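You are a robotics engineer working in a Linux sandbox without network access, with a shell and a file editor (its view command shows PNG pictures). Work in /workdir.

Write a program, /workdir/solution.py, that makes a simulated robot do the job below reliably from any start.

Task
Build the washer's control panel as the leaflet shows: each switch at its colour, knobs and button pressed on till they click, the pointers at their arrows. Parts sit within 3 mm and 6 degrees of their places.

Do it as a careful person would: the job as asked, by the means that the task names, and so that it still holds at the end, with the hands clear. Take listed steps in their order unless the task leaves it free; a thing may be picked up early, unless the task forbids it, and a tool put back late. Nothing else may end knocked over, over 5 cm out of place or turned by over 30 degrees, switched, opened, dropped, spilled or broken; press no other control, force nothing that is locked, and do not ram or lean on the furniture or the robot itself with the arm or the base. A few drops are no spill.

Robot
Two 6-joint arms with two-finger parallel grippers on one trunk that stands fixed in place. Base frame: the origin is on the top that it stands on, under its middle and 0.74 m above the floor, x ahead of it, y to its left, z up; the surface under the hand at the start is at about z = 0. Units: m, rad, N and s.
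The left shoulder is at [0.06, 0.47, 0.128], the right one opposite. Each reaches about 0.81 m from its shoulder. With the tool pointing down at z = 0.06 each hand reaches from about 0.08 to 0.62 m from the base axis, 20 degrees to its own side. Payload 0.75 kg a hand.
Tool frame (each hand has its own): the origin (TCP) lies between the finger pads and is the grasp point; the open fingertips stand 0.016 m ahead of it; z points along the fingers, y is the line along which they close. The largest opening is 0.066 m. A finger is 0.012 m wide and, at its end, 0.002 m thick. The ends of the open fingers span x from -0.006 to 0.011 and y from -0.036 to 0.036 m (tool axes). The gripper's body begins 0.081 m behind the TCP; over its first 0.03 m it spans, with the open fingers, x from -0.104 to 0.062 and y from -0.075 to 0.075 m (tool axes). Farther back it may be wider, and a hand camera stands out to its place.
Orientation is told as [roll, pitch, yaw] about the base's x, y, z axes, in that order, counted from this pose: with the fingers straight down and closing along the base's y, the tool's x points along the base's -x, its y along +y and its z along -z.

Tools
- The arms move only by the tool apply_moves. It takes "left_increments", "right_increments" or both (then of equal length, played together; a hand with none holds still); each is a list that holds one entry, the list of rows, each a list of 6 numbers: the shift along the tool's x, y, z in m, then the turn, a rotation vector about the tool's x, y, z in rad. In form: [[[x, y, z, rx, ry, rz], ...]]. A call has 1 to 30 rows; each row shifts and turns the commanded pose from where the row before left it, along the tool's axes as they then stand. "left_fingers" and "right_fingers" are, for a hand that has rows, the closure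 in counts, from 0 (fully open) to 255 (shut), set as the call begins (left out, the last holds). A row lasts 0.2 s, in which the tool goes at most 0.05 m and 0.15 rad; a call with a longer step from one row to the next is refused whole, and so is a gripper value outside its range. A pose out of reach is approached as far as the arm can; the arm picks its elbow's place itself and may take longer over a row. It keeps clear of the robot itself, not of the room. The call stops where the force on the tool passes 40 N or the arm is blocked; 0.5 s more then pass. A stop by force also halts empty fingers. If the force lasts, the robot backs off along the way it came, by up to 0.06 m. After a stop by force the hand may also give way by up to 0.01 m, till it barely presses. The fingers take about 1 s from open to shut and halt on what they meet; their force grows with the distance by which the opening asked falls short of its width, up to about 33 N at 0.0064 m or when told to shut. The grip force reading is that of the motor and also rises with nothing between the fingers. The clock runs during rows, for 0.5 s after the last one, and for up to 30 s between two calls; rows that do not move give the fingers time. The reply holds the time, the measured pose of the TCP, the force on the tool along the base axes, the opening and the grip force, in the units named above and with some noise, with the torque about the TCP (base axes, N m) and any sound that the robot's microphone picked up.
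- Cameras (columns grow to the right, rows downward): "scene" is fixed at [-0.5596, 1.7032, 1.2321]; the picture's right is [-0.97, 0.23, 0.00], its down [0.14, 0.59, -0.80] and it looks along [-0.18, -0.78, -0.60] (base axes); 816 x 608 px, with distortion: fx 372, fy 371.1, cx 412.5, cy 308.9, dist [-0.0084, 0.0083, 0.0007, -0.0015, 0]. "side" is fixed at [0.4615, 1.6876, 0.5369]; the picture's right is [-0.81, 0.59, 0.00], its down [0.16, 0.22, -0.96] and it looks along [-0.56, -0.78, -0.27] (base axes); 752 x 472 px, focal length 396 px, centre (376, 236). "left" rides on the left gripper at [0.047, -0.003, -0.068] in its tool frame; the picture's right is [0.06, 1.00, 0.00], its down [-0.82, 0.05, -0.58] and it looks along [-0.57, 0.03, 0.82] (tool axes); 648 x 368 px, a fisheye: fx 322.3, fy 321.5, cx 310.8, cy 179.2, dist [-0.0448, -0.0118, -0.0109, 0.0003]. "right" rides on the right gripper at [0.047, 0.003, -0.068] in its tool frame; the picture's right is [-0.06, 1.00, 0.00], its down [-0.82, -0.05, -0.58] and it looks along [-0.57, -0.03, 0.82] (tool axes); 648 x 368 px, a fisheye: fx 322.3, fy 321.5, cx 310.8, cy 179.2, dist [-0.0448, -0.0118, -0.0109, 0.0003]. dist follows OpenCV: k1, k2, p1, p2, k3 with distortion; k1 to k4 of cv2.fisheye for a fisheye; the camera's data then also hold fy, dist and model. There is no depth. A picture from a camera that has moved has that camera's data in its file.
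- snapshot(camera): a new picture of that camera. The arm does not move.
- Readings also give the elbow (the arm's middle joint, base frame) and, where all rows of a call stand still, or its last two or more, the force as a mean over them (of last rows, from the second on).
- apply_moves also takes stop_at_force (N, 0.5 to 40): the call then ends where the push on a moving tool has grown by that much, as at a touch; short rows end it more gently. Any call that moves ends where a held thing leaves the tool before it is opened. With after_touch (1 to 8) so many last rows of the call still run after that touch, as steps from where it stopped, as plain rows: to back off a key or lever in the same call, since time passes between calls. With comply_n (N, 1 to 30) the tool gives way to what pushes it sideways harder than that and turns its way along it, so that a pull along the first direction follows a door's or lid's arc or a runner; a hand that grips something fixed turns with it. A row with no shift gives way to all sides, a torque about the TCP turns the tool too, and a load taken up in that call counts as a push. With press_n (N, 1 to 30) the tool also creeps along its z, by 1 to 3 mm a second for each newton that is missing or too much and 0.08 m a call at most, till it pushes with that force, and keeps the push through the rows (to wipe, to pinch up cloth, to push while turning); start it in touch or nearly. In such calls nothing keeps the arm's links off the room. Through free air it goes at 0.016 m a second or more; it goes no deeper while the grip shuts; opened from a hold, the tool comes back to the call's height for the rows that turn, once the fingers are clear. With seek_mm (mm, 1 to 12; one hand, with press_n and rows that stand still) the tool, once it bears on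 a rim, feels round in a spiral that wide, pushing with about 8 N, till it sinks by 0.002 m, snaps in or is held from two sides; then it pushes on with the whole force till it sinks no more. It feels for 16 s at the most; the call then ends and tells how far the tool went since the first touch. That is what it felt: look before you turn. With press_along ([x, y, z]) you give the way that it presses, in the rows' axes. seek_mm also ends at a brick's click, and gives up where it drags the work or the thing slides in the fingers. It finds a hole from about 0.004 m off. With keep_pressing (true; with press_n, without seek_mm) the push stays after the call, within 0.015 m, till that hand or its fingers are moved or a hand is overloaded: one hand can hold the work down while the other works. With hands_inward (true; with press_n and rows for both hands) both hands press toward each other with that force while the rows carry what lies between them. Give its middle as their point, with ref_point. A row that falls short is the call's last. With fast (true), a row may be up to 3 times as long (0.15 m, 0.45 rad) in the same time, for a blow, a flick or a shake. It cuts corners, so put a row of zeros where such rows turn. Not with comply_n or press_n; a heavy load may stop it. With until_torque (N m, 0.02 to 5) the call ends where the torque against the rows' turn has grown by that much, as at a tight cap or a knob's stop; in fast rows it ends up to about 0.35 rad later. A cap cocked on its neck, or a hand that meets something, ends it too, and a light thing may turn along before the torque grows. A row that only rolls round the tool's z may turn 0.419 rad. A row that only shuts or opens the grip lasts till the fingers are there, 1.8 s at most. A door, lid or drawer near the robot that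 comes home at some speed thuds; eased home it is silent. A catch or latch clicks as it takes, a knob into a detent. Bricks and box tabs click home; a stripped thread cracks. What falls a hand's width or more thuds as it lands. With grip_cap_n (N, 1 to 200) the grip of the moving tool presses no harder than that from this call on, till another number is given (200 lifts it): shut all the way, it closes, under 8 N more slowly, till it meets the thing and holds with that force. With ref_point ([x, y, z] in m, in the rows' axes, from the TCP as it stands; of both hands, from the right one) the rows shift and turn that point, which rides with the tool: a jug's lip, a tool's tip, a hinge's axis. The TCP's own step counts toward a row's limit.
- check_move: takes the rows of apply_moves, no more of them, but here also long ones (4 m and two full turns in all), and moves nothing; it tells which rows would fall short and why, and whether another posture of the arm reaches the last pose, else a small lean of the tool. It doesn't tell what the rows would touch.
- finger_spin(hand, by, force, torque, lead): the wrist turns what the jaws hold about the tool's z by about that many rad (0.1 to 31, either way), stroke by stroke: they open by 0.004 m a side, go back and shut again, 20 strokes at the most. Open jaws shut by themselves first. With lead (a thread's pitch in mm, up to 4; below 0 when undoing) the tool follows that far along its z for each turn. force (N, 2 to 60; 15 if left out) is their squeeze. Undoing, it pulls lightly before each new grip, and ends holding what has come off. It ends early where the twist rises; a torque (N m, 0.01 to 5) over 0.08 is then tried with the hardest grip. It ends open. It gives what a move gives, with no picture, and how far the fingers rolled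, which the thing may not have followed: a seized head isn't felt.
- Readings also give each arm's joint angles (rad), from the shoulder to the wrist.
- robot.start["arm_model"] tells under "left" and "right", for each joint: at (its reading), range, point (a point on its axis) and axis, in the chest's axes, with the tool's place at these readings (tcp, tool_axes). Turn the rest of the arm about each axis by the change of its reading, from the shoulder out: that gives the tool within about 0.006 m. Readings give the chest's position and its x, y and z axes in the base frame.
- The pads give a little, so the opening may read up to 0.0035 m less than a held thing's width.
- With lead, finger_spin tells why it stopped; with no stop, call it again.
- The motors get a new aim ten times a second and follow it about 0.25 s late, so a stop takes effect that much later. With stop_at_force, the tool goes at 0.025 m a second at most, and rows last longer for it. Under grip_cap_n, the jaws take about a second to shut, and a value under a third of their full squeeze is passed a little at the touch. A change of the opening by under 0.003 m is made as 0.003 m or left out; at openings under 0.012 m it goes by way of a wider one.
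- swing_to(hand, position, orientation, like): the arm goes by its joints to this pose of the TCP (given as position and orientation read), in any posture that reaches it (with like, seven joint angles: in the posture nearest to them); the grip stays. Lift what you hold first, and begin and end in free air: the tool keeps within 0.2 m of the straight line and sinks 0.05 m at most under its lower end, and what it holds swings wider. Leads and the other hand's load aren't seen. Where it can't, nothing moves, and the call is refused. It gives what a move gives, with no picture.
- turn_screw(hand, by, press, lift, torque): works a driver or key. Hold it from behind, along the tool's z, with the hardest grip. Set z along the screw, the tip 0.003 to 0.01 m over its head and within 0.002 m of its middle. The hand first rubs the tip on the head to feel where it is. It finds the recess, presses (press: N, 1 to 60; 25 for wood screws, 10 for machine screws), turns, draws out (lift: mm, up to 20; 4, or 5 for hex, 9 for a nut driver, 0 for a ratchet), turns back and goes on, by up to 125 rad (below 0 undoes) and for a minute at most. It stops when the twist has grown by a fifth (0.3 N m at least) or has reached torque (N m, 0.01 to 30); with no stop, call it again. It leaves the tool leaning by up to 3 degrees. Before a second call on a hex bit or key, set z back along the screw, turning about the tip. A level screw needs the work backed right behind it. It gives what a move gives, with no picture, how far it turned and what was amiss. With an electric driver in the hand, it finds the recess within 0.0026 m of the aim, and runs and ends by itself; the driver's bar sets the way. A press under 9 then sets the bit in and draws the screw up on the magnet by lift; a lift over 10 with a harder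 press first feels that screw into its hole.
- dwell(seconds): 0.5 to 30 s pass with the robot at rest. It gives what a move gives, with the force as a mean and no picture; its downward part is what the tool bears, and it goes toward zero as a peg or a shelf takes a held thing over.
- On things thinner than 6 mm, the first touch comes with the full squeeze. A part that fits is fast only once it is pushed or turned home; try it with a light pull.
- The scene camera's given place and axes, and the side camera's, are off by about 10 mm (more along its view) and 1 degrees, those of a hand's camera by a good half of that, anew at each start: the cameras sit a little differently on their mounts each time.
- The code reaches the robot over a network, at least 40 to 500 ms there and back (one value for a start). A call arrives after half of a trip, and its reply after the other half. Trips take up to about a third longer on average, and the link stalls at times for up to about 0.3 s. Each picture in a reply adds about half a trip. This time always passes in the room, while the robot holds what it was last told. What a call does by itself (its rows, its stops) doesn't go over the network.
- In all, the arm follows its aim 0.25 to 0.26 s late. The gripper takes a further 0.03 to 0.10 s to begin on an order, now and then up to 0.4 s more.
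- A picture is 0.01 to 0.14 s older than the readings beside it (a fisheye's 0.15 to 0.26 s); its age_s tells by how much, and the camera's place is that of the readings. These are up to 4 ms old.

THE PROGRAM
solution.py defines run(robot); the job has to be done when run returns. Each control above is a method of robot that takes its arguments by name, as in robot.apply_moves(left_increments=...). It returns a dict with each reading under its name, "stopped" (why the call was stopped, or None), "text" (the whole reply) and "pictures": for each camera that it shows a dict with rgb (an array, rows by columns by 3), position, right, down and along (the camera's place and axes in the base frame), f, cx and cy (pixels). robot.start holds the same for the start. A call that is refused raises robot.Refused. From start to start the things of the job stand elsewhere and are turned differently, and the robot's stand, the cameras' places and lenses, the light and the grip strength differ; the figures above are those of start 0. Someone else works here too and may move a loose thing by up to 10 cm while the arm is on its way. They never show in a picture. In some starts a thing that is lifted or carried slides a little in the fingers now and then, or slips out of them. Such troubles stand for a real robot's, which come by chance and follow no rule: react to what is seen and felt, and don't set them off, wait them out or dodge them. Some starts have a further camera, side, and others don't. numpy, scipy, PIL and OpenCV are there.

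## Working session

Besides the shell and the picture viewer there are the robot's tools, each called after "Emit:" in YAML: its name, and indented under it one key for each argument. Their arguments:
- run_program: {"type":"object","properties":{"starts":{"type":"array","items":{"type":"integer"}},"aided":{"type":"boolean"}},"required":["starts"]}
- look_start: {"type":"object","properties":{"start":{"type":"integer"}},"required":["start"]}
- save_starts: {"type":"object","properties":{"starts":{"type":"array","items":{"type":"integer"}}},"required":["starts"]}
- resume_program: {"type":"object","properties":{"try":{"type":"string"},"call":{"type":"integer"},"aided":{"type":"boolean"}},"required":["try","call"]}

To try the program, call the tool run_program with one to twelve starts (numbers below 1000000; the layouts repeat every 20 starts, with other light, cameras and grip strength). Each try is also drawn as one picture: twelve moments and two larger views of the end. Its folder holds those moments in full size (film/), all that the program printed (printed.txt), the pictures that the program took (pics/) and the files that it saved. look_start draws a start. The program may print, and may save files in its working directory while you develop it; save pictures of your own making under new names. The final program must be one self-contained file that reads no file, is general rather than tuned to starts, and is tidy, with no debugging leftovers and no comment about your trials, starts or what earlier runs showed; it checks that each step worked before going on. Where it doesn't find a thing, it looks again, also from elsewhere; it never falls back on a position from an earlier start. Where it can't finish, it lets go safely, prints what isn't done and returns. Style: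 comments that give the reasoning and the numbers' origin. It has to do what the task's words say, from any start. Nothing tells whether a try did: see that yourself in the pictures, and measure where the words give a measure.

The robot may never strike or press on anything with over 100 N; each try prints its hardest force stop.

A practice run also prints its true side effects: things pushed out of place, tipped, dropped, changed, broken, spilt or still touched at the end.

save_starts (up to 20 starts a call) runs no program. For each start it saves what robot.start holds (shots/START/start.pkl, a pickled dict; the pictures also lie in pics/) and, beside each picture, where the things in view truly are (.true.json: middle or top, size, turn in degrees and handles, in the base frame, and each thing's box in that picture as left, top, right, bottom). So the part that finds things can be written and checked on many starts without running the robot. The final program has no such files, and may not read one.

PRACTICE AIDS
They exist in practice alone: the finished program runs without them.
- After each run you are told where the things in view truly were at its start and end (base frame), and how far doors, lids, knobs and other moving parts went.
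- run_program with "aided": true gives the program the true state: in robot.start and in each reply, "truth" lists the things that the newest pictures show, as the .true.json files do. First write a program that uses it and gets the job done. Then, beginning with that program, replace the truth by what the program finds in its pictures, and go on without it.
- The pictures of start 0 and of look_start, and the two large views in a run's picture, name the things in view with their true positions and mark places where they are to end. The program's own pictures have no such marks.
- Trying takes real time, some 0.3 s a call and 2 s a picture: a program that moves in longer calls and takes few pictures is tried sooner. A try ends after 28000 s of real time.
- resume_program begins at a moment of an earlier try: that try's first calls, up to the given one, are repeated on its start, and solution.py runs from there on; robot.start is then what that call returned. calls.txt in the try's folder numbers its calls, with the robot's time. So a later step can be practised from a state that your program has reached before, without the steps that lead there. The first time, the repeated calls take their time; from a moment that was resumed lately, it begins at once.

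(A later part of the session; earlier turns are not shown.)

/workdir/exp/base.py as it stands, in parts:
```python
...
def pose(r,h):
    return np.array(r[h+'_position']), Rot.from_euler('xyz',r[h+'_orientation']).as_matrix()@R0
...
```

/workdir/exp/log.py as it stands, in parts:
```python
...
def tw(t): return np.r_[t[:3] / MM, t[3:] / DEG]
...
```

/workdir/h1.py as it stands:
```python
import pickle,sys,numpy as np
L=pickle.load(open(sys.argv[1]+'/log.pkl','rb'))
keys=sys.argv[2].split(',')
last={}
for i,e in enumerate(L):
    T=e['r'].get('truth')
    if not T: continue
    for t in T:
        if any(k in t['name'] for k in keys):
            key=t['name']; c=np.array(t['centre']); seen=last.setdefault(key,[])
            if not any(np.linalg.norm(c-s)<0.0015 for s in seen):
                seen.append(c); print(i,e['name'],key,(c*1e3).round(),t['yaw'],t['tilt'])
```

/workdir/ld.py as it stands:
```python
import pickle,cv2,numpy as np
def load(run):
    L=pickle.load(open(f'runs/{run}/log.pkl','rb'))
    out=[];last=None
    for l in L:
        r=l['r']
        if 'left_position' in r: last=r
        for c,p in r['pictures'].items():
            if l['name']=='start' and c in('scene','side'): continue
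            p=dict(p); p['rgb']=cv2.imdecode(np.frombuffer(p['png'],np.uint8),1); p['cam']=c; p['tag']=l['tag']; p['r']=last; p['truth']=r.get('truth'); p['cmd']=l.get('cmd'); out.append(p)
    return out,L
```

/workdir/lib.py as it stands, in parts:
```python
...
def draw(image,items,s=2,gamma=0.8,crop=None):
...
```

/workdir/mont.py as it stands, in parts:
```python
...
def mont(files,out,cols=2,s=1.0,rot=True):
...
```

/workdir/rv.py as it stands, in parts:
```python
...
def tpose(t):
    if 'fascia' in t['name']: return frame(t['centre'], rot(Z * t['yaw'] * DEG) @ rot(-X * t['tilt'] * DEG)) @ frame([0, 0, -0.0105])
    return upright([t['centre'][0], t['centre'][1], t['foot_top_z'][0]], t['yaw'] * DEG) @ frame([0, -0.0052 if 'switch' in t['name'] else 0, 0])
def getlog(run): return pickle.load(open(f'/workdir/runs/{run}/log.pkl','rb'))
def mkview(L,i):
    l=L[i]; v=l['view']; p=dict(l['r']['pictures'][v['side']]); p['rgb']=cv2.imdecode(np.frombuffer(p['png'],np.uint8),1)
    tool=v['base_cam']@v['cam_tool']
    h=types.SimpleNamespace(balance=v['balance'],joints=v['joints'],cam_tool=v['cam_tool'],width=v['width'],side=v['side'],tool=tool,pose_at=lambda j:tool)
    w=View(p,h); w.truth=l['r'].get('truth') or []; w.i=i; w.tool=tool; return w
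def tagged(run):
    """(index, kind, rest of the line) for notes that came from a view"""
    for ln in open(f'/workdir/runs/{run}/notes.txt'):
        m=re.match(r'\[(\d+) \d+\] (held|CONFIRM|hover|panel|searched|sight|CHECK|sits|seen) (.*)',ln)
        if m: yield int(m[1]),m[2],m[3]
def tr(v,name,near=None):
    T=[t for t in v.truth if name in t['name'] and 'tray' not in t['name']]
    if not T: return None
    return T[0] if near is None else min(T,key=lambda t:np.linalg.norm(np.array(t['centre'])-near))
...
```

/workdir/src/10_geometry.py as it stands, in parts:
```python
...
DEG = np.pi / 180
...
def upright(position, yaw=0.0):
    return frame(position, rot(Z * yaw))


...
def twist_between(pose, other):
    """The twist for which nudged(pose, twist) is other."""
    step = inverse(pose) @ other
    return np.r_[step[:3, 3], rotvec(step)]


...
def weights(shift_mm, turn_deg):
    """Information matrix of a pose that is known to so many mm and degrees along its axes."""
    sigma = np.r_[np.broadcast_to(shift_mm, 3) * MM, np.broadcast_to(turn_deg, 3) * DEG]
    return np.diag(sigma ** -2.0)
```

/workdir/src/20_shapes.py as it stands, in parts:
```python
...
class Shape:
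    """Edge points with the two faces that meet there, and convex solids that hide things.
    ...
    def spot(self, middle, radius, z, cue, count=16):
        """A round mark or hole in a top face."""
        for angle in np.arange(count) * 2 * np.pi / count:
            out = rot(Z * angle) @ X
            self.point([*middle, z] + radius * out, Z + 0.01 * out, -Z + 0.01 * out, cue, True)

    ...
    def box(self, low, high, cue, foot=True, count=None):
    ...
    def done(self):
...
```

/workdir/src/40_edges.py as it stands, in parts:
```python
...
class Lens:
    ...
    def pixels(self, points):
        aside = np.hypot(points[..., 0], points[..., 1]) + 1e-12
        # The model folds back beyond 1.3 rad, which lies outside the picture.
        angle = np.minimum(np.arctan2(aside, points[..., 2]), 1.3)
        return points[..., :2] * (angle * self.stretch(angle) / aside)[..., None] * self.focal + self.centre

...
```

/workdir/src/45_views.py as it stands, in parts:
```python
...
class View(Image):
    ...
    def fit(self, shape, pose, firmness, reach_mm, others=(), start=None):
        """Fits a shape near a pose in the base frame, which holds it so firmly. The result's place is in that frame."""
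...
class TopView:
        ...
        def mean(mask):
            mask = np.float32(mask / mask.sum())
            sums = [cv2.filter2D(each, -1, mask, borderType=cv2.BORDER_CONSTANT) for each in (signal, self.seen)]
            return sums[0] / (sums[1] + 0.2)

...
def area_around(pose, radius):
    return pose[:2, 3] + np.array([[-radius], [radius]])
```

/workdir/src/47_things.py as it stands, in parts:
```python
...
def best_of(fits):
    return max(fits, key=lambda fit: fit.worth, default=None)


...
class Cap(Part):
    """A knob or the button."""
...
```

```bash
cd /workdir && for s in 122 132; do echo == $s; grep -v '  z\|sliding\|calibrated\|sight' runs/008_start$s/notes.txt | cut -c1-170 | grep -n -A40 "grasp button" | grep -v "press\|panel" | head -44; done; python3 h1.py runs/008_start122 button | head -20
```

```text
== 122
159:[573 1004] grasp button cost 0.61 tilt/gap/rolls/stretch 17.00 9.62 [-2.7 -2.6] [385.2 499. ]
160-[580 1021] hover button w0.56 n77 [ 446 -268    2] 1 err [-2.4  2.1 -1.7 -0.9  1.4 91. ] tilt0
161-[586 1031]   at grasp [-0.3 -0.2  0.2  0.  -0.7  0.4]
162-[587 1033]   closed 0.00 [-0.5 -0.6  1.1  0.2 -0.7  0.5]
163-[587 1033] TROUBLE button the button isn't in the fingers
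164-[587 1033] DROPPED button [ 445.5 -267.     2. ] 20.45
165:[592 1042] grasp button cost 0.64 tilt/gap/rolls/stretch 17.00 8.20 [-2.3 -2.3] [388.6 507.2]
166-[597 1048] hover button w0.00 n0 [ 448 -266    2] 1 err [-0.  60.4 -2.  -0.   0.  97.6] tilt0
167-[603 1061] searched button w0.46 n48 [ 390 -258    2] 0 err [-1.5  2.1 -2.1  0.2  0.2 97.3] tilt0
168-[605 1063] searched button w0.21 n10 [244 -98   1] 0 err [-142.3 -162.5   -2.9    0.     0.1   96.8] tilt0
169-[607 1065] searched button w0.54 n60 [ 391 -257    1] -2 err [-2.1  3.2 -3.2  0.3 -0.4 95.2] tilt0
170:[607 1065] grasp button cost 0.65 tilt/gap/rolls/stretch 17.00 8.20 [-2.1 -2.3] [351.4 507.2]
171-[611 1073] hover button w0.71 n96 [ 389 -257    2] 2 err [-1.9  1.2 -1.7 -1.   2.4 98.8] tilt0
172-[617 1084]   at grasp [-0.2 -0.3 -1.1 -0.3 -0.6 -0.3]
173-[618 1085]   closed 20.70 [ 0.2 -0.6 -0.6 -0.1 -0.4 -0.4]
174-[622 1092] held button w0.64 n74 [330   1  68] 27 err [ -0.9  -1.6   1.9  -4.7   4.6 100.7] tilt3 [-1.3  0.1  1.8  0.3  6.   1.2]
180-[647 1126] HEARD snap
183-[653 1134] CONFIRM button w0.47 n58 [332   3  38] 26 err [ -1.9   1.1   0.3   0.7   0.5 102. ] tilt0 [-0.4  0.3 -0.5  0.8 -0.1 -0. ]
184-[668 1166] CONFIRM fascia w0.91 n279 [234 -44  34] 26 err [ 0.8  1.7 -0.1 -0.1 -0.2 -0.2] tilt0 [ 0.2  0.2  0.4 -0.1 -0.2  0. ]
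186-[668 1166] CONFIRM small knob w0.73 n89 [144 -88  39] 27 err [ 1.2  0.8  0.5  0.7 -0.1 -0.1] tilt0 [-0.2  0.1  0.4  0.8  0.   1. ]
188-[668 1166] CONFIRM small knob w0.71 n106 [191 -65  39] 26 err [ 0.2  0.6  1.   0.2 -0.6  0.3] tilt0 [ 0.  -0.3  0.7  0.2 -0.5  0.4]
190-[668 1166] CONFIRM large knob w0.67 n85 [241 -41  39] 26 err [ 0.9  1.   1.1  0.6 -0.9  0.5] tilt0 [ 0.1 -0.1  0.7  0.6 -0.7  0.6]
192-[668 1166] CONFIRM small knob w0.65 n68 [291 -17  39] 26 err [ 0.6  1.3  1.1  0.8 -1.2  0.7] tilt0 [ 0.3 -0.   0.6  0.8 -1.  -0.2]
194-[668 1166] CONFIRM button w0.63 n47 [332   3  39] 26 err [ -1.8   1.1   0.6  -0.8   0.1 101.8] tilt0 [ 0.4 -0.2 -0.1 -0.4  0.8 -0. ]
195-[668 1166] INSPECTED, unseen: []
196-[670 1176] real 2046.10 cpu 113.66
== 132
158:[556 944] grasp button cost 1.51 tilt/gap/rolls/stretch 25.00 6.06 [-2.9 -2.5] [403.4 514.5]
159-[563 959] hover button w0.44 n61 [ 438 -164    2] 0 err [-4.7  2.3 -1.6  0.1  0.1 91. ] tilt0
160-[569 972] searched button w0.60 n69 [ 440 -163    1] 3 err [-6.3  4.  -3.4  0.9 -0.2 94. ] tilt0
161:[569 972] grasp button cost 1.51 tilt/gap/rolls/stretch 25.00 6.06 [-2.9 -2.5] [401.4 514.5]
162-[575 985] hover button w0.48 n66 [ 439 -164    2] 2 err [-4.8  2.7 -1.5  1.1 -0.1 93.2] tilt0
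163-[581 999] searched button w0.41 n48 [ 439 -164    1] -2 err [-5.1  3.2 -2.9 -0.1  0.1 89.4] tilt0
164-[583 1001] searched button w0.12 n17 [ 267 -327    1] 0 err [ 160.4 -166.4   -2.5    0.1    0.1   91. ] tilt0
165-[585 1004] searched button w0.63 n56 [ 441 -162    0] 4 err [-7.2  4.7 -3.6  0.2 -0.2 94.5] tilt0
166:[585 1004] grasp button cost 2.01 tilt/gap/rolls/stretch 25.00 9.02 [-2.4 -2.2] [411. 528.]
167-[591 1016] hover button w0.48 n66 [ 439 -165    2] 4 err [-4.5  2.4 -1.5  0.2  0.  94.5] tilt0
168-[597 1029] searched button w0.40 n47 [ 439 -164    1] -1 err [-5.2  3.1 -2.8 -0.1  0.1 90. ] tilt0
169-[599 1032] searched button w0.13 n2 [ 541 -523    2] 0 err [352.  111.4  -1.6   0.    0.   90.8] tilt0
170-[601 1034] searched button w0.62 n55 [ 440 -162    0] 2 err [-7.1  4.3 -3.6  0.3  0.  92.9] tilt0
171:[601 1034] grasp button cost 1.51 tilt/gap/rolls/stretch 25.00 6.06 [-2.8 -2.5] [404.4 514.5]
172-[607 1047] hover button w0.46 n63 [ 439 -164    2] 0 err [-4.6  2.5 -1.8  0.1  0.  91. ] tilt0
173-[613 1060] searched button w0.39 n46 [ 439 -163    1] 1 err [-5.6  2.9 -2.9 -0.   0.  92.2] tilt0
174-[615 1063] searched button w0.10 n4 [ 540 -523    2] 0 err [352.1 109.8  -1.9   0.1   0.   90.9] tilt0
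175-[617 1066] searched button w0.59 n52 [ 440 -162    1] -1 err [-6.7  4.3 -3.3  0.2 -0.2 90.1] tilt0
176:[617 1066] grasp button cost 1.49 tilt/gap/rolls/stretch 25.00 6.06 [-2.7 -2.5] [405.4 514.5]
177-[623 1078] hover button w0.48 n65 [ 439 -164    2] -1 err [-4.8  2.5 -1.6  0.2  0.1 90.1] tilt0
178-[629 1092] searched button w0.41 n49 [ 439 -164    2] 0 err [-5.   2.8 -1.6  0.1  0.1 90.9] tilt0
179-[631 1094] searched button w0.13 n2 [ 541 -524    2] 0 err [352.7 111.4  -1.6   0.    0.   90.9] tilt0
180-[633 1097] searched button w0.63 n56 [ 441 -162    0] -2 err [-6.9  4.4 -3.5  0.2 -0.1 89.3] tilt0
181-[633 1097] TROUBLE button the button couldn't be made out
182:[638 1104] grasp button cost 1.49 tilt/gap/rolls/stretch 25.00 6.06 [-2.7 -2.5] [405.8 514.5]
183-[644 1117] hover button w0.49 n67 [ 439 -164    2] 0 err [-4.6  2.5 -1.6 -0.   0.2 91. ] tilt0
184-[650 1130] searched button w0.38 n45 [ 439 -164    1] -3 err [-5.4  2.7 -3.  -0.   0.1 88.3] tilt0
185-[652 1133] searched button w0.14 n3 [ 541 -523    2] 0 err [352.2 111.   -1.7   0.    0.   90.8] tilt0
186-[654 1136] searched button w0.61 n54 [ 440 -162    1] 2 err [-7.1  4.3 -3.3  0.3 -0.1 93.1] tilt0
187:[654 1136] grasp button cost 1.51 tilt/gap/rolls/stretch 25.00 6.06 [-2.9 -2.5] [404.3 514.5]
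188-[660 1149] hover button w0.53 n72 [ 438 -164    3] 2 err [-4.7  2.3 -1.4  0.3  0.3 93.1] tilt0
189-[666 1159]   at grasp [-0.6  0.6  0.4  0.1 -0.1 -0.3]
190-[667 1161]   closed 20.70 [-0.5  1.1  0.8  0.2  0.1  0.1]
191-[671 1167] held button w0.83 n95 [430 -14  67] -2 err [-4.8  2.2 -0.   0.4  0.1 92.4] tilt0 [ 0.6  0.4  2.5  0.1 -0.  -0. ]
195-[693 1197] HEARD snap
198-[699 1205] CONFIRM button w0.60 n80 [429 -16  38] -1 err [-4.4  2.1 -0.4 -0.2 -0.1 92.6] tilt0 [-0.6 -0.6 -0.4 -0.2  0.1  0. ]
199-[712 1232] CONFIRM fascia w0.88 n229 [321 -11  33] -2 err [ 1.1  4.6 -1.1 -0.6  0.1  0.4] tilt0 [-0.   1.3 -0.4 -0.6  0.1 -0. ]
201-[712 1232] CONFIRM small knob w0.25 n3 [220  -9  37] -2 err [ 0.2  5.5 -1.1  0.1 -0.3  0.4] tilt0 [-0.6 -0.3 -0.   0.2 -0.4 -0. ]
203-[712 1232] CONFIRM small knob w0.65 n89 [274 -11  38] -2 err [ 1.5  4.4 -0.3  0.8 -0.1  1. ] tilt0 [ 0.7 -1.   0.8  0.9 -0.1 -0.4]
205-[712 1232] CONFIRM large knob w0.69 n88 [330 -13  38] -1 err [ 2.4  4.5 -0.1  0.7 -0.3  0.8] tilt0 [ 0.6 -1.3  1.   0.8 -0.3  0.4]
207-[712 1232] CONFIRM small knob w0.61 n67 [385 -14  38] -1 err [ 2.1  5.  -0.4  0.8 -0.7 -1. ] tilt0 [ 1.2 -1.2  0.7  0.9 -0.7  0.6]
209-[712 1232] CONFIRM button w0.66 n54 [431 -15  37] -2 err [-5.4  3.4 -1.5 -0.3  0.5 92.5] tilt0 [ 1.9 -0.7 -0.3  0.2  0.5  0.1]
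211-[712 1232] CONFIRM small knob w0.82 n83 [222 -11  38] -2 err [ 1.5  3.2  0.1 -0.1  0.1  0.3] tilt0 [-0.3 -0.7 -0.2 -0.   0.1 -0.2]
212-[712 1232] INSPECTED, unseen: []
0 start start button [ 444. -270.   12.] -90.0 0
581 apply_moves start button [ 388. -260.   12.] -97.0 0
619 apply_moves start button [ 385. -258.   94.] -97.0 0
620 apply_moves start button [331.   3.  98.] -74.0 3
621 apply_moves start button [332.   1.  75.] -74.0 3
623 apply_moves start button [332.   1.  67.] -75.0 8
626 apply_moves start button [332.   1.  64.] -75.0 8
627 apply_moves start button [333.   2.  63.] -75.0 9
628 apply_moves start button [332.   1.  60.] -75.0 8
629 apply_moves start button [333.   2.  61.] -75.0 9
631 apply_moves start button [331.   1.  58.] -75.0 8
634 apply_moves start button [333.   1.  58.] -75.0 8
636 apply_moves start button [332.   1.  56.] -75.0 8
638 apply_moves start button [332.   1.  53.] -75.0 8
639 apply_moves start button [332.   1.  50.] -75.0 8
642 apply_moves start button [332.   2.  48.] -75.0 8
645 apply_moves start button [333.   3.  47.] -75.0 6
647 apply_moves start button [333.   3.  45.] -76.0 3
649 apply_moves start button [331.   1.  46.] -76.0 0
```

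```bash
cd /workdir && grep -h -B3 "  closed" runs/008_start*/notes.txt | grep "closed\|hover\|panel ch" | awk '/hover|panel/{n=$4" "$5} /closed/{print n, $4}' | sed 's/ w0\.[0-9]*//' | sort | awk '{k=$1" "(NF>2?$2:""); a[k]=a[k]" "$NF} END{for(k in a) print k":"a[k]}'; grep -c "" runs/008_start139/notes.txt; grep -n "black switch" runs/008_start139/notes.txt | cut -c1-190
```

```text
large knob: 35.40 35.40 35.50 35.80 36.00 36.00 36.00 36.00 36.00 36.00 36.10
button : 0.00 19.70 20.00 20.30 20.40 20.40 20.40 20.40 20.60 20.70 20.70 21.10
red switch: 22.70 22.70 22.70 22.80 22.80 22.80 22.80 22.80 22.80 22.90 22.90 23.10
yellow switch: 22.70 22.70 22.70 22.80 22.80 22.80 22.80 22.80 22.90 22.90 23.10 23.10
fascia : 5.10 5.20 5.20 5.20 5.20 5.30 5.30 5.30 5.30 5.30 5.40 5.40
chassis : 10.70 10.70 10.80 10.80 10.80 10.80 10.80 10.80 10.80 10.80 10.80 10.90 10.90 10.90 10.90
black switch: 22.70 22.70 22.70 22.80 22.80 22.80 22.80 22.80 22.80 22.90 22.90 22.90 23.10
small knob: 27.40 27.50 27.50 27.50 27.50 27.50 27.60 27.60 27.60 27.60 27.60 27.60 27.60 27.60 27.60 27.70 27.80 27.90 27.90 28.00 28.00 28.00 28.00 28.00 28.00 28.10 28.10 28.10 28.20 28.20 28.20 28.20 28.20 30.40
blue switch: 22.70 22.70 22.70 22.80 22.80 22.80 22.80 22.80 22.80 22.90 22.90 23.10
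green switch: 22.70 22.70 22.70 22.80 22.80 22.80 22.80 22.80 22.80 22.90 22.90 23.10
477
46:[52 114] surveyed black switch w0.74 n61 [384 325   2] 56 err [ 6.1 -7.1 -1.8  0.  -0.1 -0.5] tilt0
104:[132 269] grasp black switch cost 1.49 tilt/gap/rolls/stretch 0.00 3.50 [1.4 0.8] [369.7 378.7]
105:[136 276] hover black switch w0.75 n98 [382 324   5] 56 err [ 4.1 -6.   1.1 -0.2 -1.1  0.4] tilt0
108:[147 296] held black switch w0.84 n101 [253 164  30] -12 err [ 8.1  0.5 -0.1 -0.3  1.1  0.2] tilt1 [-0.3 -0.  -0.3 -0.4  1.5  0.1]
123:[166 323] CONFIRM black switch w0.72 n76 [251 163  10] -12 err [ 7.6  0.6  2.7 -0.4 -0.8 -0.3] tilt0 [-0.9 -0.8  3.3 -0.4 -0.7 -0.3]
124:[166 323] TROUBLE black switch it doesn't sit in its place
125:[171 330] grasp black switch cost 1.48 tilt/gap/rolls/stretch 0.00 3.50 [-2.3 -2.3] [372.9 374.9]
126:[175 339] hover black switch w0.61 n69 [253 163   8] -11 err [ 9.2  1.1  1.4 -0.1 -0.6  0.7] tilt0
129:[186 356] held black switch w0.58 n70 [252 165  27] -12 err [ 7.8  1.4 -0.   0.1 -0.9  0.8] tilt1 [-0.3  0.  -1.9  0.  -0.9 -0.4]
144:[205 384] CONFIRM black switch w0.71 n77 [253 163   8] -12 err [9.  1.4 1.1 0.3 0.4 0.3] tilt0 [0.8 0.  1.5 0.2 0.4 0.3]
235:[350 652] CONFIRM black switch w0.62 n48 [237  27   6] 30 err [ 7.3 -3.7 -1.4 -1.8 -0.3 -0.9] tilt0 [ 0.9  0.5 -0.9 -1.6 -0.1 -0.7]
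```

```bash
cd /workdir && cat > st.py <<'E'
import re,sys,glob,numpy as np,collections
np.set_printoptions(precision=1,suppress=True,linewidth=200)
D=collections.defaultdict(list)
for f in sorted(sum([glob.glob(f'runs/{p}*/notes.txt') for p in sys.argv[1:]],[])):
    for ln in open(f):
        m=re.match(r'\[(\d+) \d+\] (held|CONFIRM|hover|panel|searched|surveyed) (.*?) w([\d.]+) n(\d+) \[(.*?)\] (-?\d+)(?: err \[(.*?)\] tilt(\d+))?(?: \[(.*?)\])?',ln)
        if m:
            name=m[3] if 'switch' not in m[3] or 'black' in m[3] else 'switch'
            D[m[2],name].append((float(m[4]),int(m[5]),np.array(m[8].split(),float) if m[8] else None,np.array(m[10].split(),float) if m[10] else None,f.split('/')[1],int(m[1])))
for k in sorted(D):
    if k[0]=='searched': continue
    v=D[k]; w=np.array([x[0] for x in v]); print(k,len(v),'worth pct 0/5/25/50',np.percentile(w,[0,5,25,50]).round(2).tolist())
    o=np.array([x[3] for x in v if x[3] is not None and x[0]>0.35])
    if len(o): print('     offset mean',o.mean(0),'sd',o.std(0),'min',o.min(0),'max',o.max(0))
E
python3 st.py 008; cat lib.py mont.py
```

```text
('CONFIRM', 'black switch') 25 worth pct 0/5/25/50 [0.55, 0.6, 0.62, 0.63]
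     offset mean [ 0.1 -0.1 -0.1 -0.4  0.1 -0.2] sd [0.7 0.5 1.4 1.  0.9 0.7] min [-1.1 -1.4 -3.5 -1.6 -2.7 -1.3] max [1.5 0.8 3.3 2.  1.8 1.5]
('CONFIRM', 'button') 24 worth pct 0/5/25/50 [0.0, 0.07, 0.48, 0.64]
     offset mean [ 0.3 -0.2 -0.2  0.1  0.5  0. ] sd [0.7 0.4 1.  0.8 1.2 0.1] min [-0.8 -1.2 -1.6 -1.  -0.9 -0.1] max [1.9 0.5 4.1 3.2 5.7 0.2]
('CONFIRM', 'fascia') 25 worth pct 0/5/25/50 [0.57, 0.58, 0.72, 0.82]
     offset mean [-0.1  0.2  0.1 -0.2 -0.   0. ] sd [0.7 0.7 1.1 0.7 0.1 0.1] min [-3.3 -2.3 -4.7 -3.  -0.3 -0.2] max [0.7 1.3 1.5 0.5 0.3 0.3]
('CONFIRM', 'large knob') 22 worth pct 0/5/25/50 [0.46, 0.56, 0.62, 0.68]
     offset mean [ 0.1 -0.1  0.   0.4 -0.1  0.2] sd [0.5 0.6 0.5 0.5 0.4 0.5] min [-0.7 -1.3 -0.8 -0.8 -0.8 -1.1] max [0.9 1.1 1.1 1.4 0.7 1.1]
('CONFIRM', 'small knob') 71 worth pct 0/5/25/50 [0.0, 0.42, 0.62, 0.66]
     offset mean [ 0.1 -0.1 -0.   0.2 -0.1  0.1] sd [0.5 0.5 0.4 0.7 0.5 0.5] min [-1.  -1.2 -0.9 -1.  -1.5 -0.7] max [1.2 0.9 1.  1.9 1.  1.4]
('CONFIRM', 'switch') 101 worth pct 0/5/25/50 [0.0, 0.46, 0.66, 0.74]
     offset mean [ 0.  -0.   0.  -0.2  0.1 -0. ] sd [0.4 0.4 0.7 0.6 0.7 0.4] min [-0.9 -1.  -1.9 -2.2 -1.4 -1. ] max [1.  0.8 1.8 1.9 1.6 1.8]
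('held', 'black switch') 15 worth pct 0/5/25/50 [0.57, 0.58, 0.68, 0.76]
     offset mean [ 0.4  0.  -0.1  0.1  0.1  0.1] sd [0.8 0.2 0.9 0.3 1.4 0.2] min [-1.  -0.3 -1.9 -0.4 -3.  -0.4] max [1.6 0.4 1.1 0.4 1.9 0.3]
('held', 'button') 11 worth pct 0/5/25/50 [0.63, 0.64, 0.7, 0.73]
     offset mean [-0.1 -0.2  1.9 -0.1  0.5 -0. ] sd [0.9 0.5 0.7 0.9 2.5 0.5] min [-1.6 -1.5  0.4 -2.8 -2.3 -1. ] max [1.7 0.4 3.3 0.5 6.  1.2]
('held', 'fascia') 15 worth pct 0/5/25/50 [0.49, 0.55, 0.61, 0.63]
     offset mean [-0.4 -0.1  0.   0.1 -0.1 -0.1] sd [0.7 0.2 0.7 0.2 0.6 0.1] min [-1.4 -0.7 -1.4 -0.3 -1.6 -0.3] max [ 1.1  0.2  1.1  0.4  1.2 -0. ]
('held', 'large knob') 24 worth pct 0/5/25/50 [0.61, 0.63, 0.69, 0.73]
     offset mean [-0.2 -0.1  0.7 -0.2  0.  -1.1] sd [0.3 0.5 0.6 0.6 0.3 2.9] min [-0.6 -1.1 -0.4 -1.3 -0.6 -8.3] max [0.3 0.6 1.6 0.7 0.8 3. ]
('held', 'small knob') 90 worth pct 0/5/25/50 [0.54, 0.6, 0.64, 0.68]
     offset mean [ 0.   0.   0.9 -0.3  0.  -0.3] sd [0.4 0.5 0.8 0.8 0.8 0.5] min [-1.2 -1.3 -1.6 -3.9 -1.2 -2.7] max [0.9 1.8 2.8 0.8 4.1 0.5]
('held', 'switch') 56 worth pct 0/5/25/50 [0.46, 0.52, 0.66, 0.73]
     offset mean [-0.   0.   0.2  0.1  0.2  0.1] sd [0.7 0.2 1.6 0.3 1.5 0.2] min [-1.7 -0.5 -7.  -0.5 -3.5 -0.3] max [1.3 0.4 2.8 0.8 3.3 0.6]
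('hover', 'black switch') 17 worth pct 0/5/25/50 [0.38, 0.47, 0.7, 0.74]
('hover', 'button') 36 worth pct 0/5/25/50 [0.0, 0.38, 0.46, 0.48]
('hover', 'fascia') 12 worth pct 0/5/25/50 [0.74, 0.78, 0.85, 0.89]
('hover', 'large knob') 11 worth pct 0/5/25/50 [0.59, 0.62, 0.64, 0.66]
('hover', 'small knob') 40 worth pct 0/5/25/50 [0.34, 0.35, 0.63, 0.66]
('hover', 'switch') 48 worth pct 0/5/25/50 [0.66, 0.73, 0.79, 0.8]
('panel', 'chassis') 224 worth pct 0/5/25/50 [0.56, 0.63, 0.71, 0.75]
('panel', 'fascia') 242 worth pct 0/5/25/50 [0.56, 0.61, 0.8, 0.86]
('surveyed', 'black switch') 12 worth pct 0/5/25/50 [0.42, 0.43, 0.62, 0.67]
('surveyed', 'button') 12 worth pct 0/5/25/50 [0.49, 0.49, 0.54, 0.58]
('surveyed', 'fascia') 12 worth pct 0/5/25/50 [0.79, 0.81, 0.88, 0.89]
('surveyed', 'large knob') 12 worth pct 0/5/25/50 [0.49, 0.49, 0.58, 0.59]
('surveyed', 'small knob') 36 worth pct 0/5/25/50 [0.49, 0.53, 0.55, 0.6]
('surveyed', 'switch') 48 worth pct 0/5/25/50 [0.18, 0.6, 0.73, 0.75]
import glob,pickle,json,sys,time
for f in sorted(glob.glob('/workdir/src/*.py')): exec(compile(open(f).read(),f,'exec'))
from ld import load
from mont import mont
np.set_printoptions(precision=2,suppress=True,linewidth=190)
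def camT(p): return frame(p['position'],Rotation.from_matrix(np.array([p['right'],p['down'],p['along']]).T).as_matrix())
def toolT(r,h): return frame(r[h+'_position'],Rotation.from_euler('xyz',r[h+'_orientation']).as_matrix()@np.diag([-1.,1,-1]))
def truthT(t): return upright([t['centre'][0],t['centre'][1],t['foot_top_z'][0]],t['yaw']*DEG)
def tw(t): return np.r_[t[:3]/MM,t[3:]/DEG]
def draw(image,items,s=2,gamma=0.8,crop=None):
    im=cv2.resize((255*(np.clip(image.rgb,0,255)/255)**gamma).astype(np.uint8)[...,::-1],None,fx=s,fy=s,interpolation=cv2.INTER_CUBIC)
    for it in items:
        shape,pose=it[:2]; o=Outline(image,shape,pose,it[2] if len(it)>2 else ())
        if not len(o.points): continue
        off,tr=o.search(2)
        for p,t,d in zip(o.pixels,tr,off):
            cv2.circle(im,tuple((((p+0.5)*s-0.5)*16).round().astype(int)),12,(0,255,0) if t>0 and abs(d)<1 else (255,0,255),-1,cv2.LINE_AA,4)
    if crop is not None: im=im[int(crop[1]*s):int(crop[3]*s),int(crop[0]*s):int(crop[2]*s)]
    return im
def rect(image,Tco,xr,yr,z,res):
    xs=np.arange(xr[0],xr[1],res); ys=np.arange(yr[1],yr[0],-res); A,B=np.meshgrid(xs,ys)
    uv=image.lens.pixels(carry(Tco,np.stack([A,B,np.full_like(A,z)],-1))).astype(np.float32)
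    return np.clip(cv2.remap(image.rgb,uv[...,0],uv[...,1],cv2.INTER_CUBIC),0,255).astype(np.uint8)[...,::-1]
from geo import grid
def wood(rgb):
    a=rgb[::3,::3].reshape(-1,3).astype(float); a=a[a.sum(1)>150]; ch=(a[:,0]-a[:,2])/a.sum(1)
    return np.median(a[ch>np.percentile(ch,50)],0)
def bal(rgb): return np.array([1.12,1,0.81])*140/wood(rgb)
def fingers0(w):
    s=Shape()
    for side in(-1,1):
        def P(x,y,z): return np.array([x,side*(w/MM/2+y),z])
        def line(p,q,out,n):
            t=unit(q-p); eye=np.array([47,0,-68.])-p; eye=unit(eye-t*(eye@t)); o=np.cross(t,eye); o=o*np.sign(o@out)
            s.edge(p,q,eye+0.01*o,-eye+0.01*o,'black',count=n)
        line(P(-1,-.26,16),P(9,-.26,16),Z,10)
        line(P(-.93,0,16),P(-18.3,4.63,-34),-side*Y,30)
        p,q=P(9.26,2.25,16),P(19.44,23.1,-34); line(p,p+0.7*(q-p),X+side*Y+Z,25)
    return s.done()
def fingerbody0(w):
    s=Shape()
    for side in(-1,1):
        f=lambda pts: [[x,side*(w/MM/2+y),z] for x,y,z in pts]
        s.solid(f([(-1,-.3,16),(9.3,-.3,16),(9.3,2.3,16),(-1,2.3,16),(-30,7.5,-68),(18,5,-40),(20,24,-36),(10,45,-75),(-30,45,-75)]))
        s.solid(f([(x,y,z) for y in(4,26) for x,z in((10,-36),(21,-39),(25,-44),(25,-52),(20,-60),(10,-75))]))
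    return s.done()
def calib(p,r,h):
    T=inverse(camT(p))@toolT(r,h); im=Image(p,bal(p['rgb'])); sh=fingers0(r[h+'_gripper_width'])
    fits=[Fit(im,sh,nudged(T,np.r_[dx,dy,0,0,0,0]*MM),T,weights(4.5,0.5),(24,16,8,4,2,2)) for dx in(-5,0,5) for dy in(-5,0,5)]
    return T,max(fits,key=lambda f:f.size).pose
def loadimgs(run):
    P,L=load(run); C={}
    for p in P:
        h=p['cam']
        if h not in('left','right'): continue
        if h not in C: C[h]=calib(p,p['r'],h)+(bal(p['rgb']),)
        T0,T1,b=C[h]; b=b*np.mean(bal(p['rgb'])/b)
        im=Image(p,b); im.screens=[(T1,fingerbody0(p['r'][h+'_gripper_width']),0.001)]
        im.tool=camT(p)@T0; im.cam_tool=T1; im.base_cam=im.tool@inverse(T1); im.p=p; im.tag=p['tag']; im.h=h
        p['im']=im
    return [p['im'] for p in P if 'im' in p],L

def revive(d):
    p=dict(d['p']); p['rgb']=cv2.imdecode(np.frombuffer(p['png'],np.uint8),1)
    im=Image(p,np.array([1.12,1,0.81])*140/d['wood']); im.__dict__.update(d)
    im.screens=[(d['cam_tool'],fingerbody0(p['r'][d['h']+'_gripper_width']),0.001)]
    return im
import cv2,sys,numpy as np
def mont(files,out,cols=2,s=1.0,rot=True):
    ims=[]
    for f in files:
        im=cv2.imread(f) if isinstance(f,str) else f
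        if rot: im=im[::-1,::-1]
        im=cv2.resize(im,None,fx=s,fy=s,interpolation=cv2.INTER_CUBIC)
        if isinstance(f,str): cv2.putText(im,f.split('/')[-1][:-4],(3,14),0,0.5,(0,255,255),1)
        ims.append(im)
    while len(ims)%cols: ims.append(np.zeros_like(ims[0]))
    cv2.imwrite(out,np.vstack([np.hstack(ims[i:i+cols]) for i in range(0,len(ims),cols)]))
if __name__=='__main__':
    mont(sys.argv[4:],sys.argv[1],int(sys.argv[2]),float(sys.argv[3]))
```

```bash
cd /workdir && cat > b1.py <<'E'
from rv import *
ims=[]
for run,i,name in [('008_start132',563,'button'),('008_start137',None,'button'),('008_start139',None,'button'),('008_start122',580,'button'),('008_start125',None,'button'),('008_start128',None,'button')]:
    L=getlog(run)
    if i is None: i=[j for j,k,r in tagged(run) if k=='hover' and r.startswith(name)][0]
    v=mkview(L,i); t=tr(v,name); part=Cap('button','green')
    f=best_of(part.spot(v,area_around(tpose(t),0.03),[]))
    c=v.lens.pixels(f.pose[:3,3]+f.pose[:3,2]*0.008); print(run,i,f.worth,f.match,f.size)
    x,y=int(c[0]),int(c[1])
    ims.append(draw(v,[(part.shape,f.pose)],s=4,crop=(x-50,y-50,x+50,y+50)))
mont(ims,'v/a.png',3,1,False)
E
python3 b1.py
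```

```text
008_start132 563 0.4290847938594778 0.5005240505988408 60.06288607186089
008_start137 668 0.381159789270801 0.4496841066388774 55.62401843763176
008_start139 610 0.4658421033168089 0.5375216842843993 64.98951263783725
008_start122 580 0.5590498768703316 0.6312409914261445 77.44026121637371
008_start125 526 0.3846575325356162 0.4454335290274641 63.291028488066274
008_start128 598 0.710009487816228 0.7730987438851366 112.5404755194334
```

View /workdir/v/a.png

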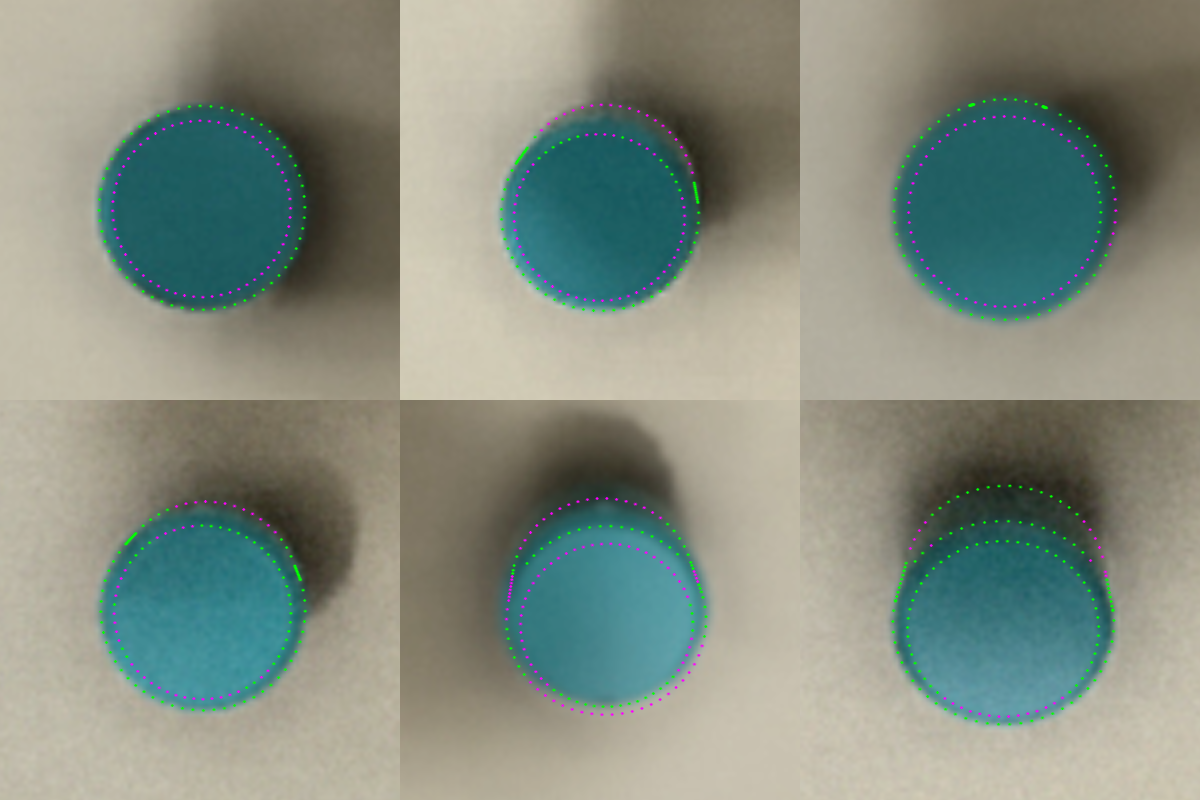

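```bash
cd /workdir && cat > h2.py <<'E'
"""things that moved while not in the fingers; slides in the fingers"""
import pickle,sys,glob,numpy as np,re
for d in sorted(sum([glob.glob(f'runs/{p}*') for p in sys.argv[1:]],[])):
    L=pickle.load(open(d+'/log.pkl','rb')); N={}
    for ln in open(d+'/notes.txt'):
        m=re.match(r'\[(\d+) \d+\] +(grasp|hover|held|CONFIRM|plan) (.{0,14})',ln)
        if m: N[int(m[1])]=m[2]+' '+m[3]
    last={}; out=[]
    for i,e in enumerate(L):
        T=e['r'].get('truth')
        if not T or 'left_position' not in e['r']: continue
        tcps=[np.array(e['r'][h+'_position']) for h in('left','right') if e['r'][h+'_gripper_force']>8]
        for t in T:
            c=np.array(t['centre']); n=t['name']; S=last.setdefault(n,[])
            near=min([np.linalg.norm(c-p) for p in tcps]+[9])
            same=[s for s in S if np.linalg.norm(s-c)<0.0018]
            if same: continue
            if S and c[2]<0.028 and near>(0.16 if 'chassis' in n else 0.07 if 'fascia' in n else 0.03) and not(n=='small knob' and len(S)<3):
                k=max([j for j in N if j<=i],default=None); p=min(S,key=lambda s:np.linalg.norm(s-c))
                out.append(f"  {i} {n} by {((c-p)*1e3).round()} tilt {t['tilt']} (after {k}: {N.get(k)})")
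            S.append(c)
    print(d); print('\n'.join(out[:14]))
E
python3 h2.py 008
```

```text
runs/008_start122
  581 start button by [-56.  10.   0.] tilt 0 (after 580: hover button w0.56 n)
runs/008_start125

runs/008_start127

runs/008_start128

runs/008_start130
  665 beige knob tray by [0. 3. 0.] tilt 0 (after 658: hover button w0.51 n)
runs/008_start131

runs/008_start132

runs/008_start133

runs/008_start134
  369 small knob by [-1. -4.  0.] tilt 0 (after 362: hover small knob w0.)
  369 small knob by [ 0. -4.  0.] tilt 0 (after 362: hover small knob w0.)
  369 large knob by [-1. -4.  0.] tilt 0 (after 362: hover small knob w0.)
  369 start button by [-1. -4.  0.] tilt 0 (after 362: hover small knob w0.)
  369 beige knob tray by [-1. -4.  0.] tilt 0 (after 362: hover small knob w0.)
  370 small knob by [-1. -6.  8.] tilt 137 (after 362: hover small knob w0.)
  370 small knob by [ 0. 18.  5.] tilt 25 (after 362: hover small knob w0.)
  370 large knob by [-5. 60.  5.] tilt 179 (after 362: hover small knob w0.)
  370 start button by [-17.  37.   5.] tilt 110 (after 362: hover small knob w0.)
  370 beige knob tray by [-3.  8.  0.] tilt 0 (after 362: hover small knob w0.)
  371 small knob by [ 0. -2. -3.] tilt 90 (after 362: hover small knob w0.)
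  371 large knob by [-1.  1. -5.] tilt 180 (after 362: hover small knob w0.)
  371 start button by [-31.   2.  -2.] tilt 86 (after 362: hover small knob w0.)
runs/008_start137
  24 panel chassis by [  3. -53.   0.] tilt 0 (after None: None)
  26 panel chassis by [  0. -11.   0.] tilt 0 (after None: None)
  764 beige knob tray by [0. 2. 0.] tilt 0 (after 757: hover button w0.52 n)
runs/008_start138
  617 beige knob tray by [-4. -4.  0.] tilt 0 (after 610: hover button w0.68 n)
runs/008_start139
  15 panel chassis by [-66.  21.   0.] tilt 0 (after None: None)
  694 beige knob tray by [ 0. -3.  0.] tilt 0 (after 687: hover button w0.51 n)
```

```bash
cd /workdir && cat > b2.py <<'E'
from rv import *
ims=[]
def tray_shape(a=155,b=125,t=3,h=14):
    shape=Shape(spacing=4)
    for s in(-1,1):
        for low,high in [((-a,s*b),(a,s*(b-t))),((s*a,-b),(s*(a-t),b))]:
            shape.box((*np.minimum(low,high),0),(*np.maximum(low,high),h),'any',foot=False)
    return shape.done()
sh=tray_shape()
for run,i in [('008_start134',362),('008_start134',41),('008_start139',449),('008_start125',None)]:
    L=getlog(run)
    idx=[j for j,l in enumerate(L) if 'view' in l]
    if i is None: i=[j for j,k,r in tagged(run) if k=='hover' and r.startswith('small')][0]
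    i=min(idx,key=lambda j:abs(j-i))
    v=mkview(L,i); t=[t for t in L[0]['r']['truth'] if 'knob tray' in t['name']][0]; print(t)
    P=upright([*t['centre'][:2],0],(t['yaw']+90)*DEG)
    f=v.fit(sh,P,weights([4,4,1],[.3,.3,1.5]),5); print(f.worth,f.size,tw(twist_between(P,f.place)))
    ims.append(draw(v,[(sh,f.pose)],s=1.25))
mont(ims,'v/a.png',2,1,False)
E
python3 b2.py
```

```text
{'name': 'beige knob tray', 'centre': [0.332, -0.215, 0.007], 'size': [0.25, 0.31, 0.014], 'yaw': -90.0, 'tilt': 0, 'foot_top_z': [0.0, 0.014]}
0.5811517436105267 110.85640362284006 [ 0.51 -1.16 -2.75  0.4  -0.34  0.12]
{'name': 'beige knob tray', 'centre': [0.332, -0.215, 0.007], 'size': [0.25, 0.31, 0.014], 'yaw': -90.0, 'tilt': 0, 'foot_top_z': [0.0, 0.014]}
0.3439780411660704 153.0713085563778 [ 1.17 -0.73 -2.29 -0.2   0.4   0.58]
{'name': 'beige knob tray', 'centre': [0.332, -0.215, 0.007], 'size': [0.25, 0.31, 0.014], 'yaw': -90.0, 'tilt': 0, 'foot_top_z': [0.0, 0.014]}
0.0 0.0 [-0.  0.  0.  0.  0.  0.]
{'name': 'beige knob tray', 'centre': [0.309, -0.233, 0.007], 'size': [0.25, 0.31, 0.014], 'yaw': -88.0, 'tilt': 0, 'foot_top_z': [0.0, 0.014]}
0.43009852648015406 92.4480761649035 [ 0.61  2.53 -1.38  0.1  -0.04 -0.83]
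```

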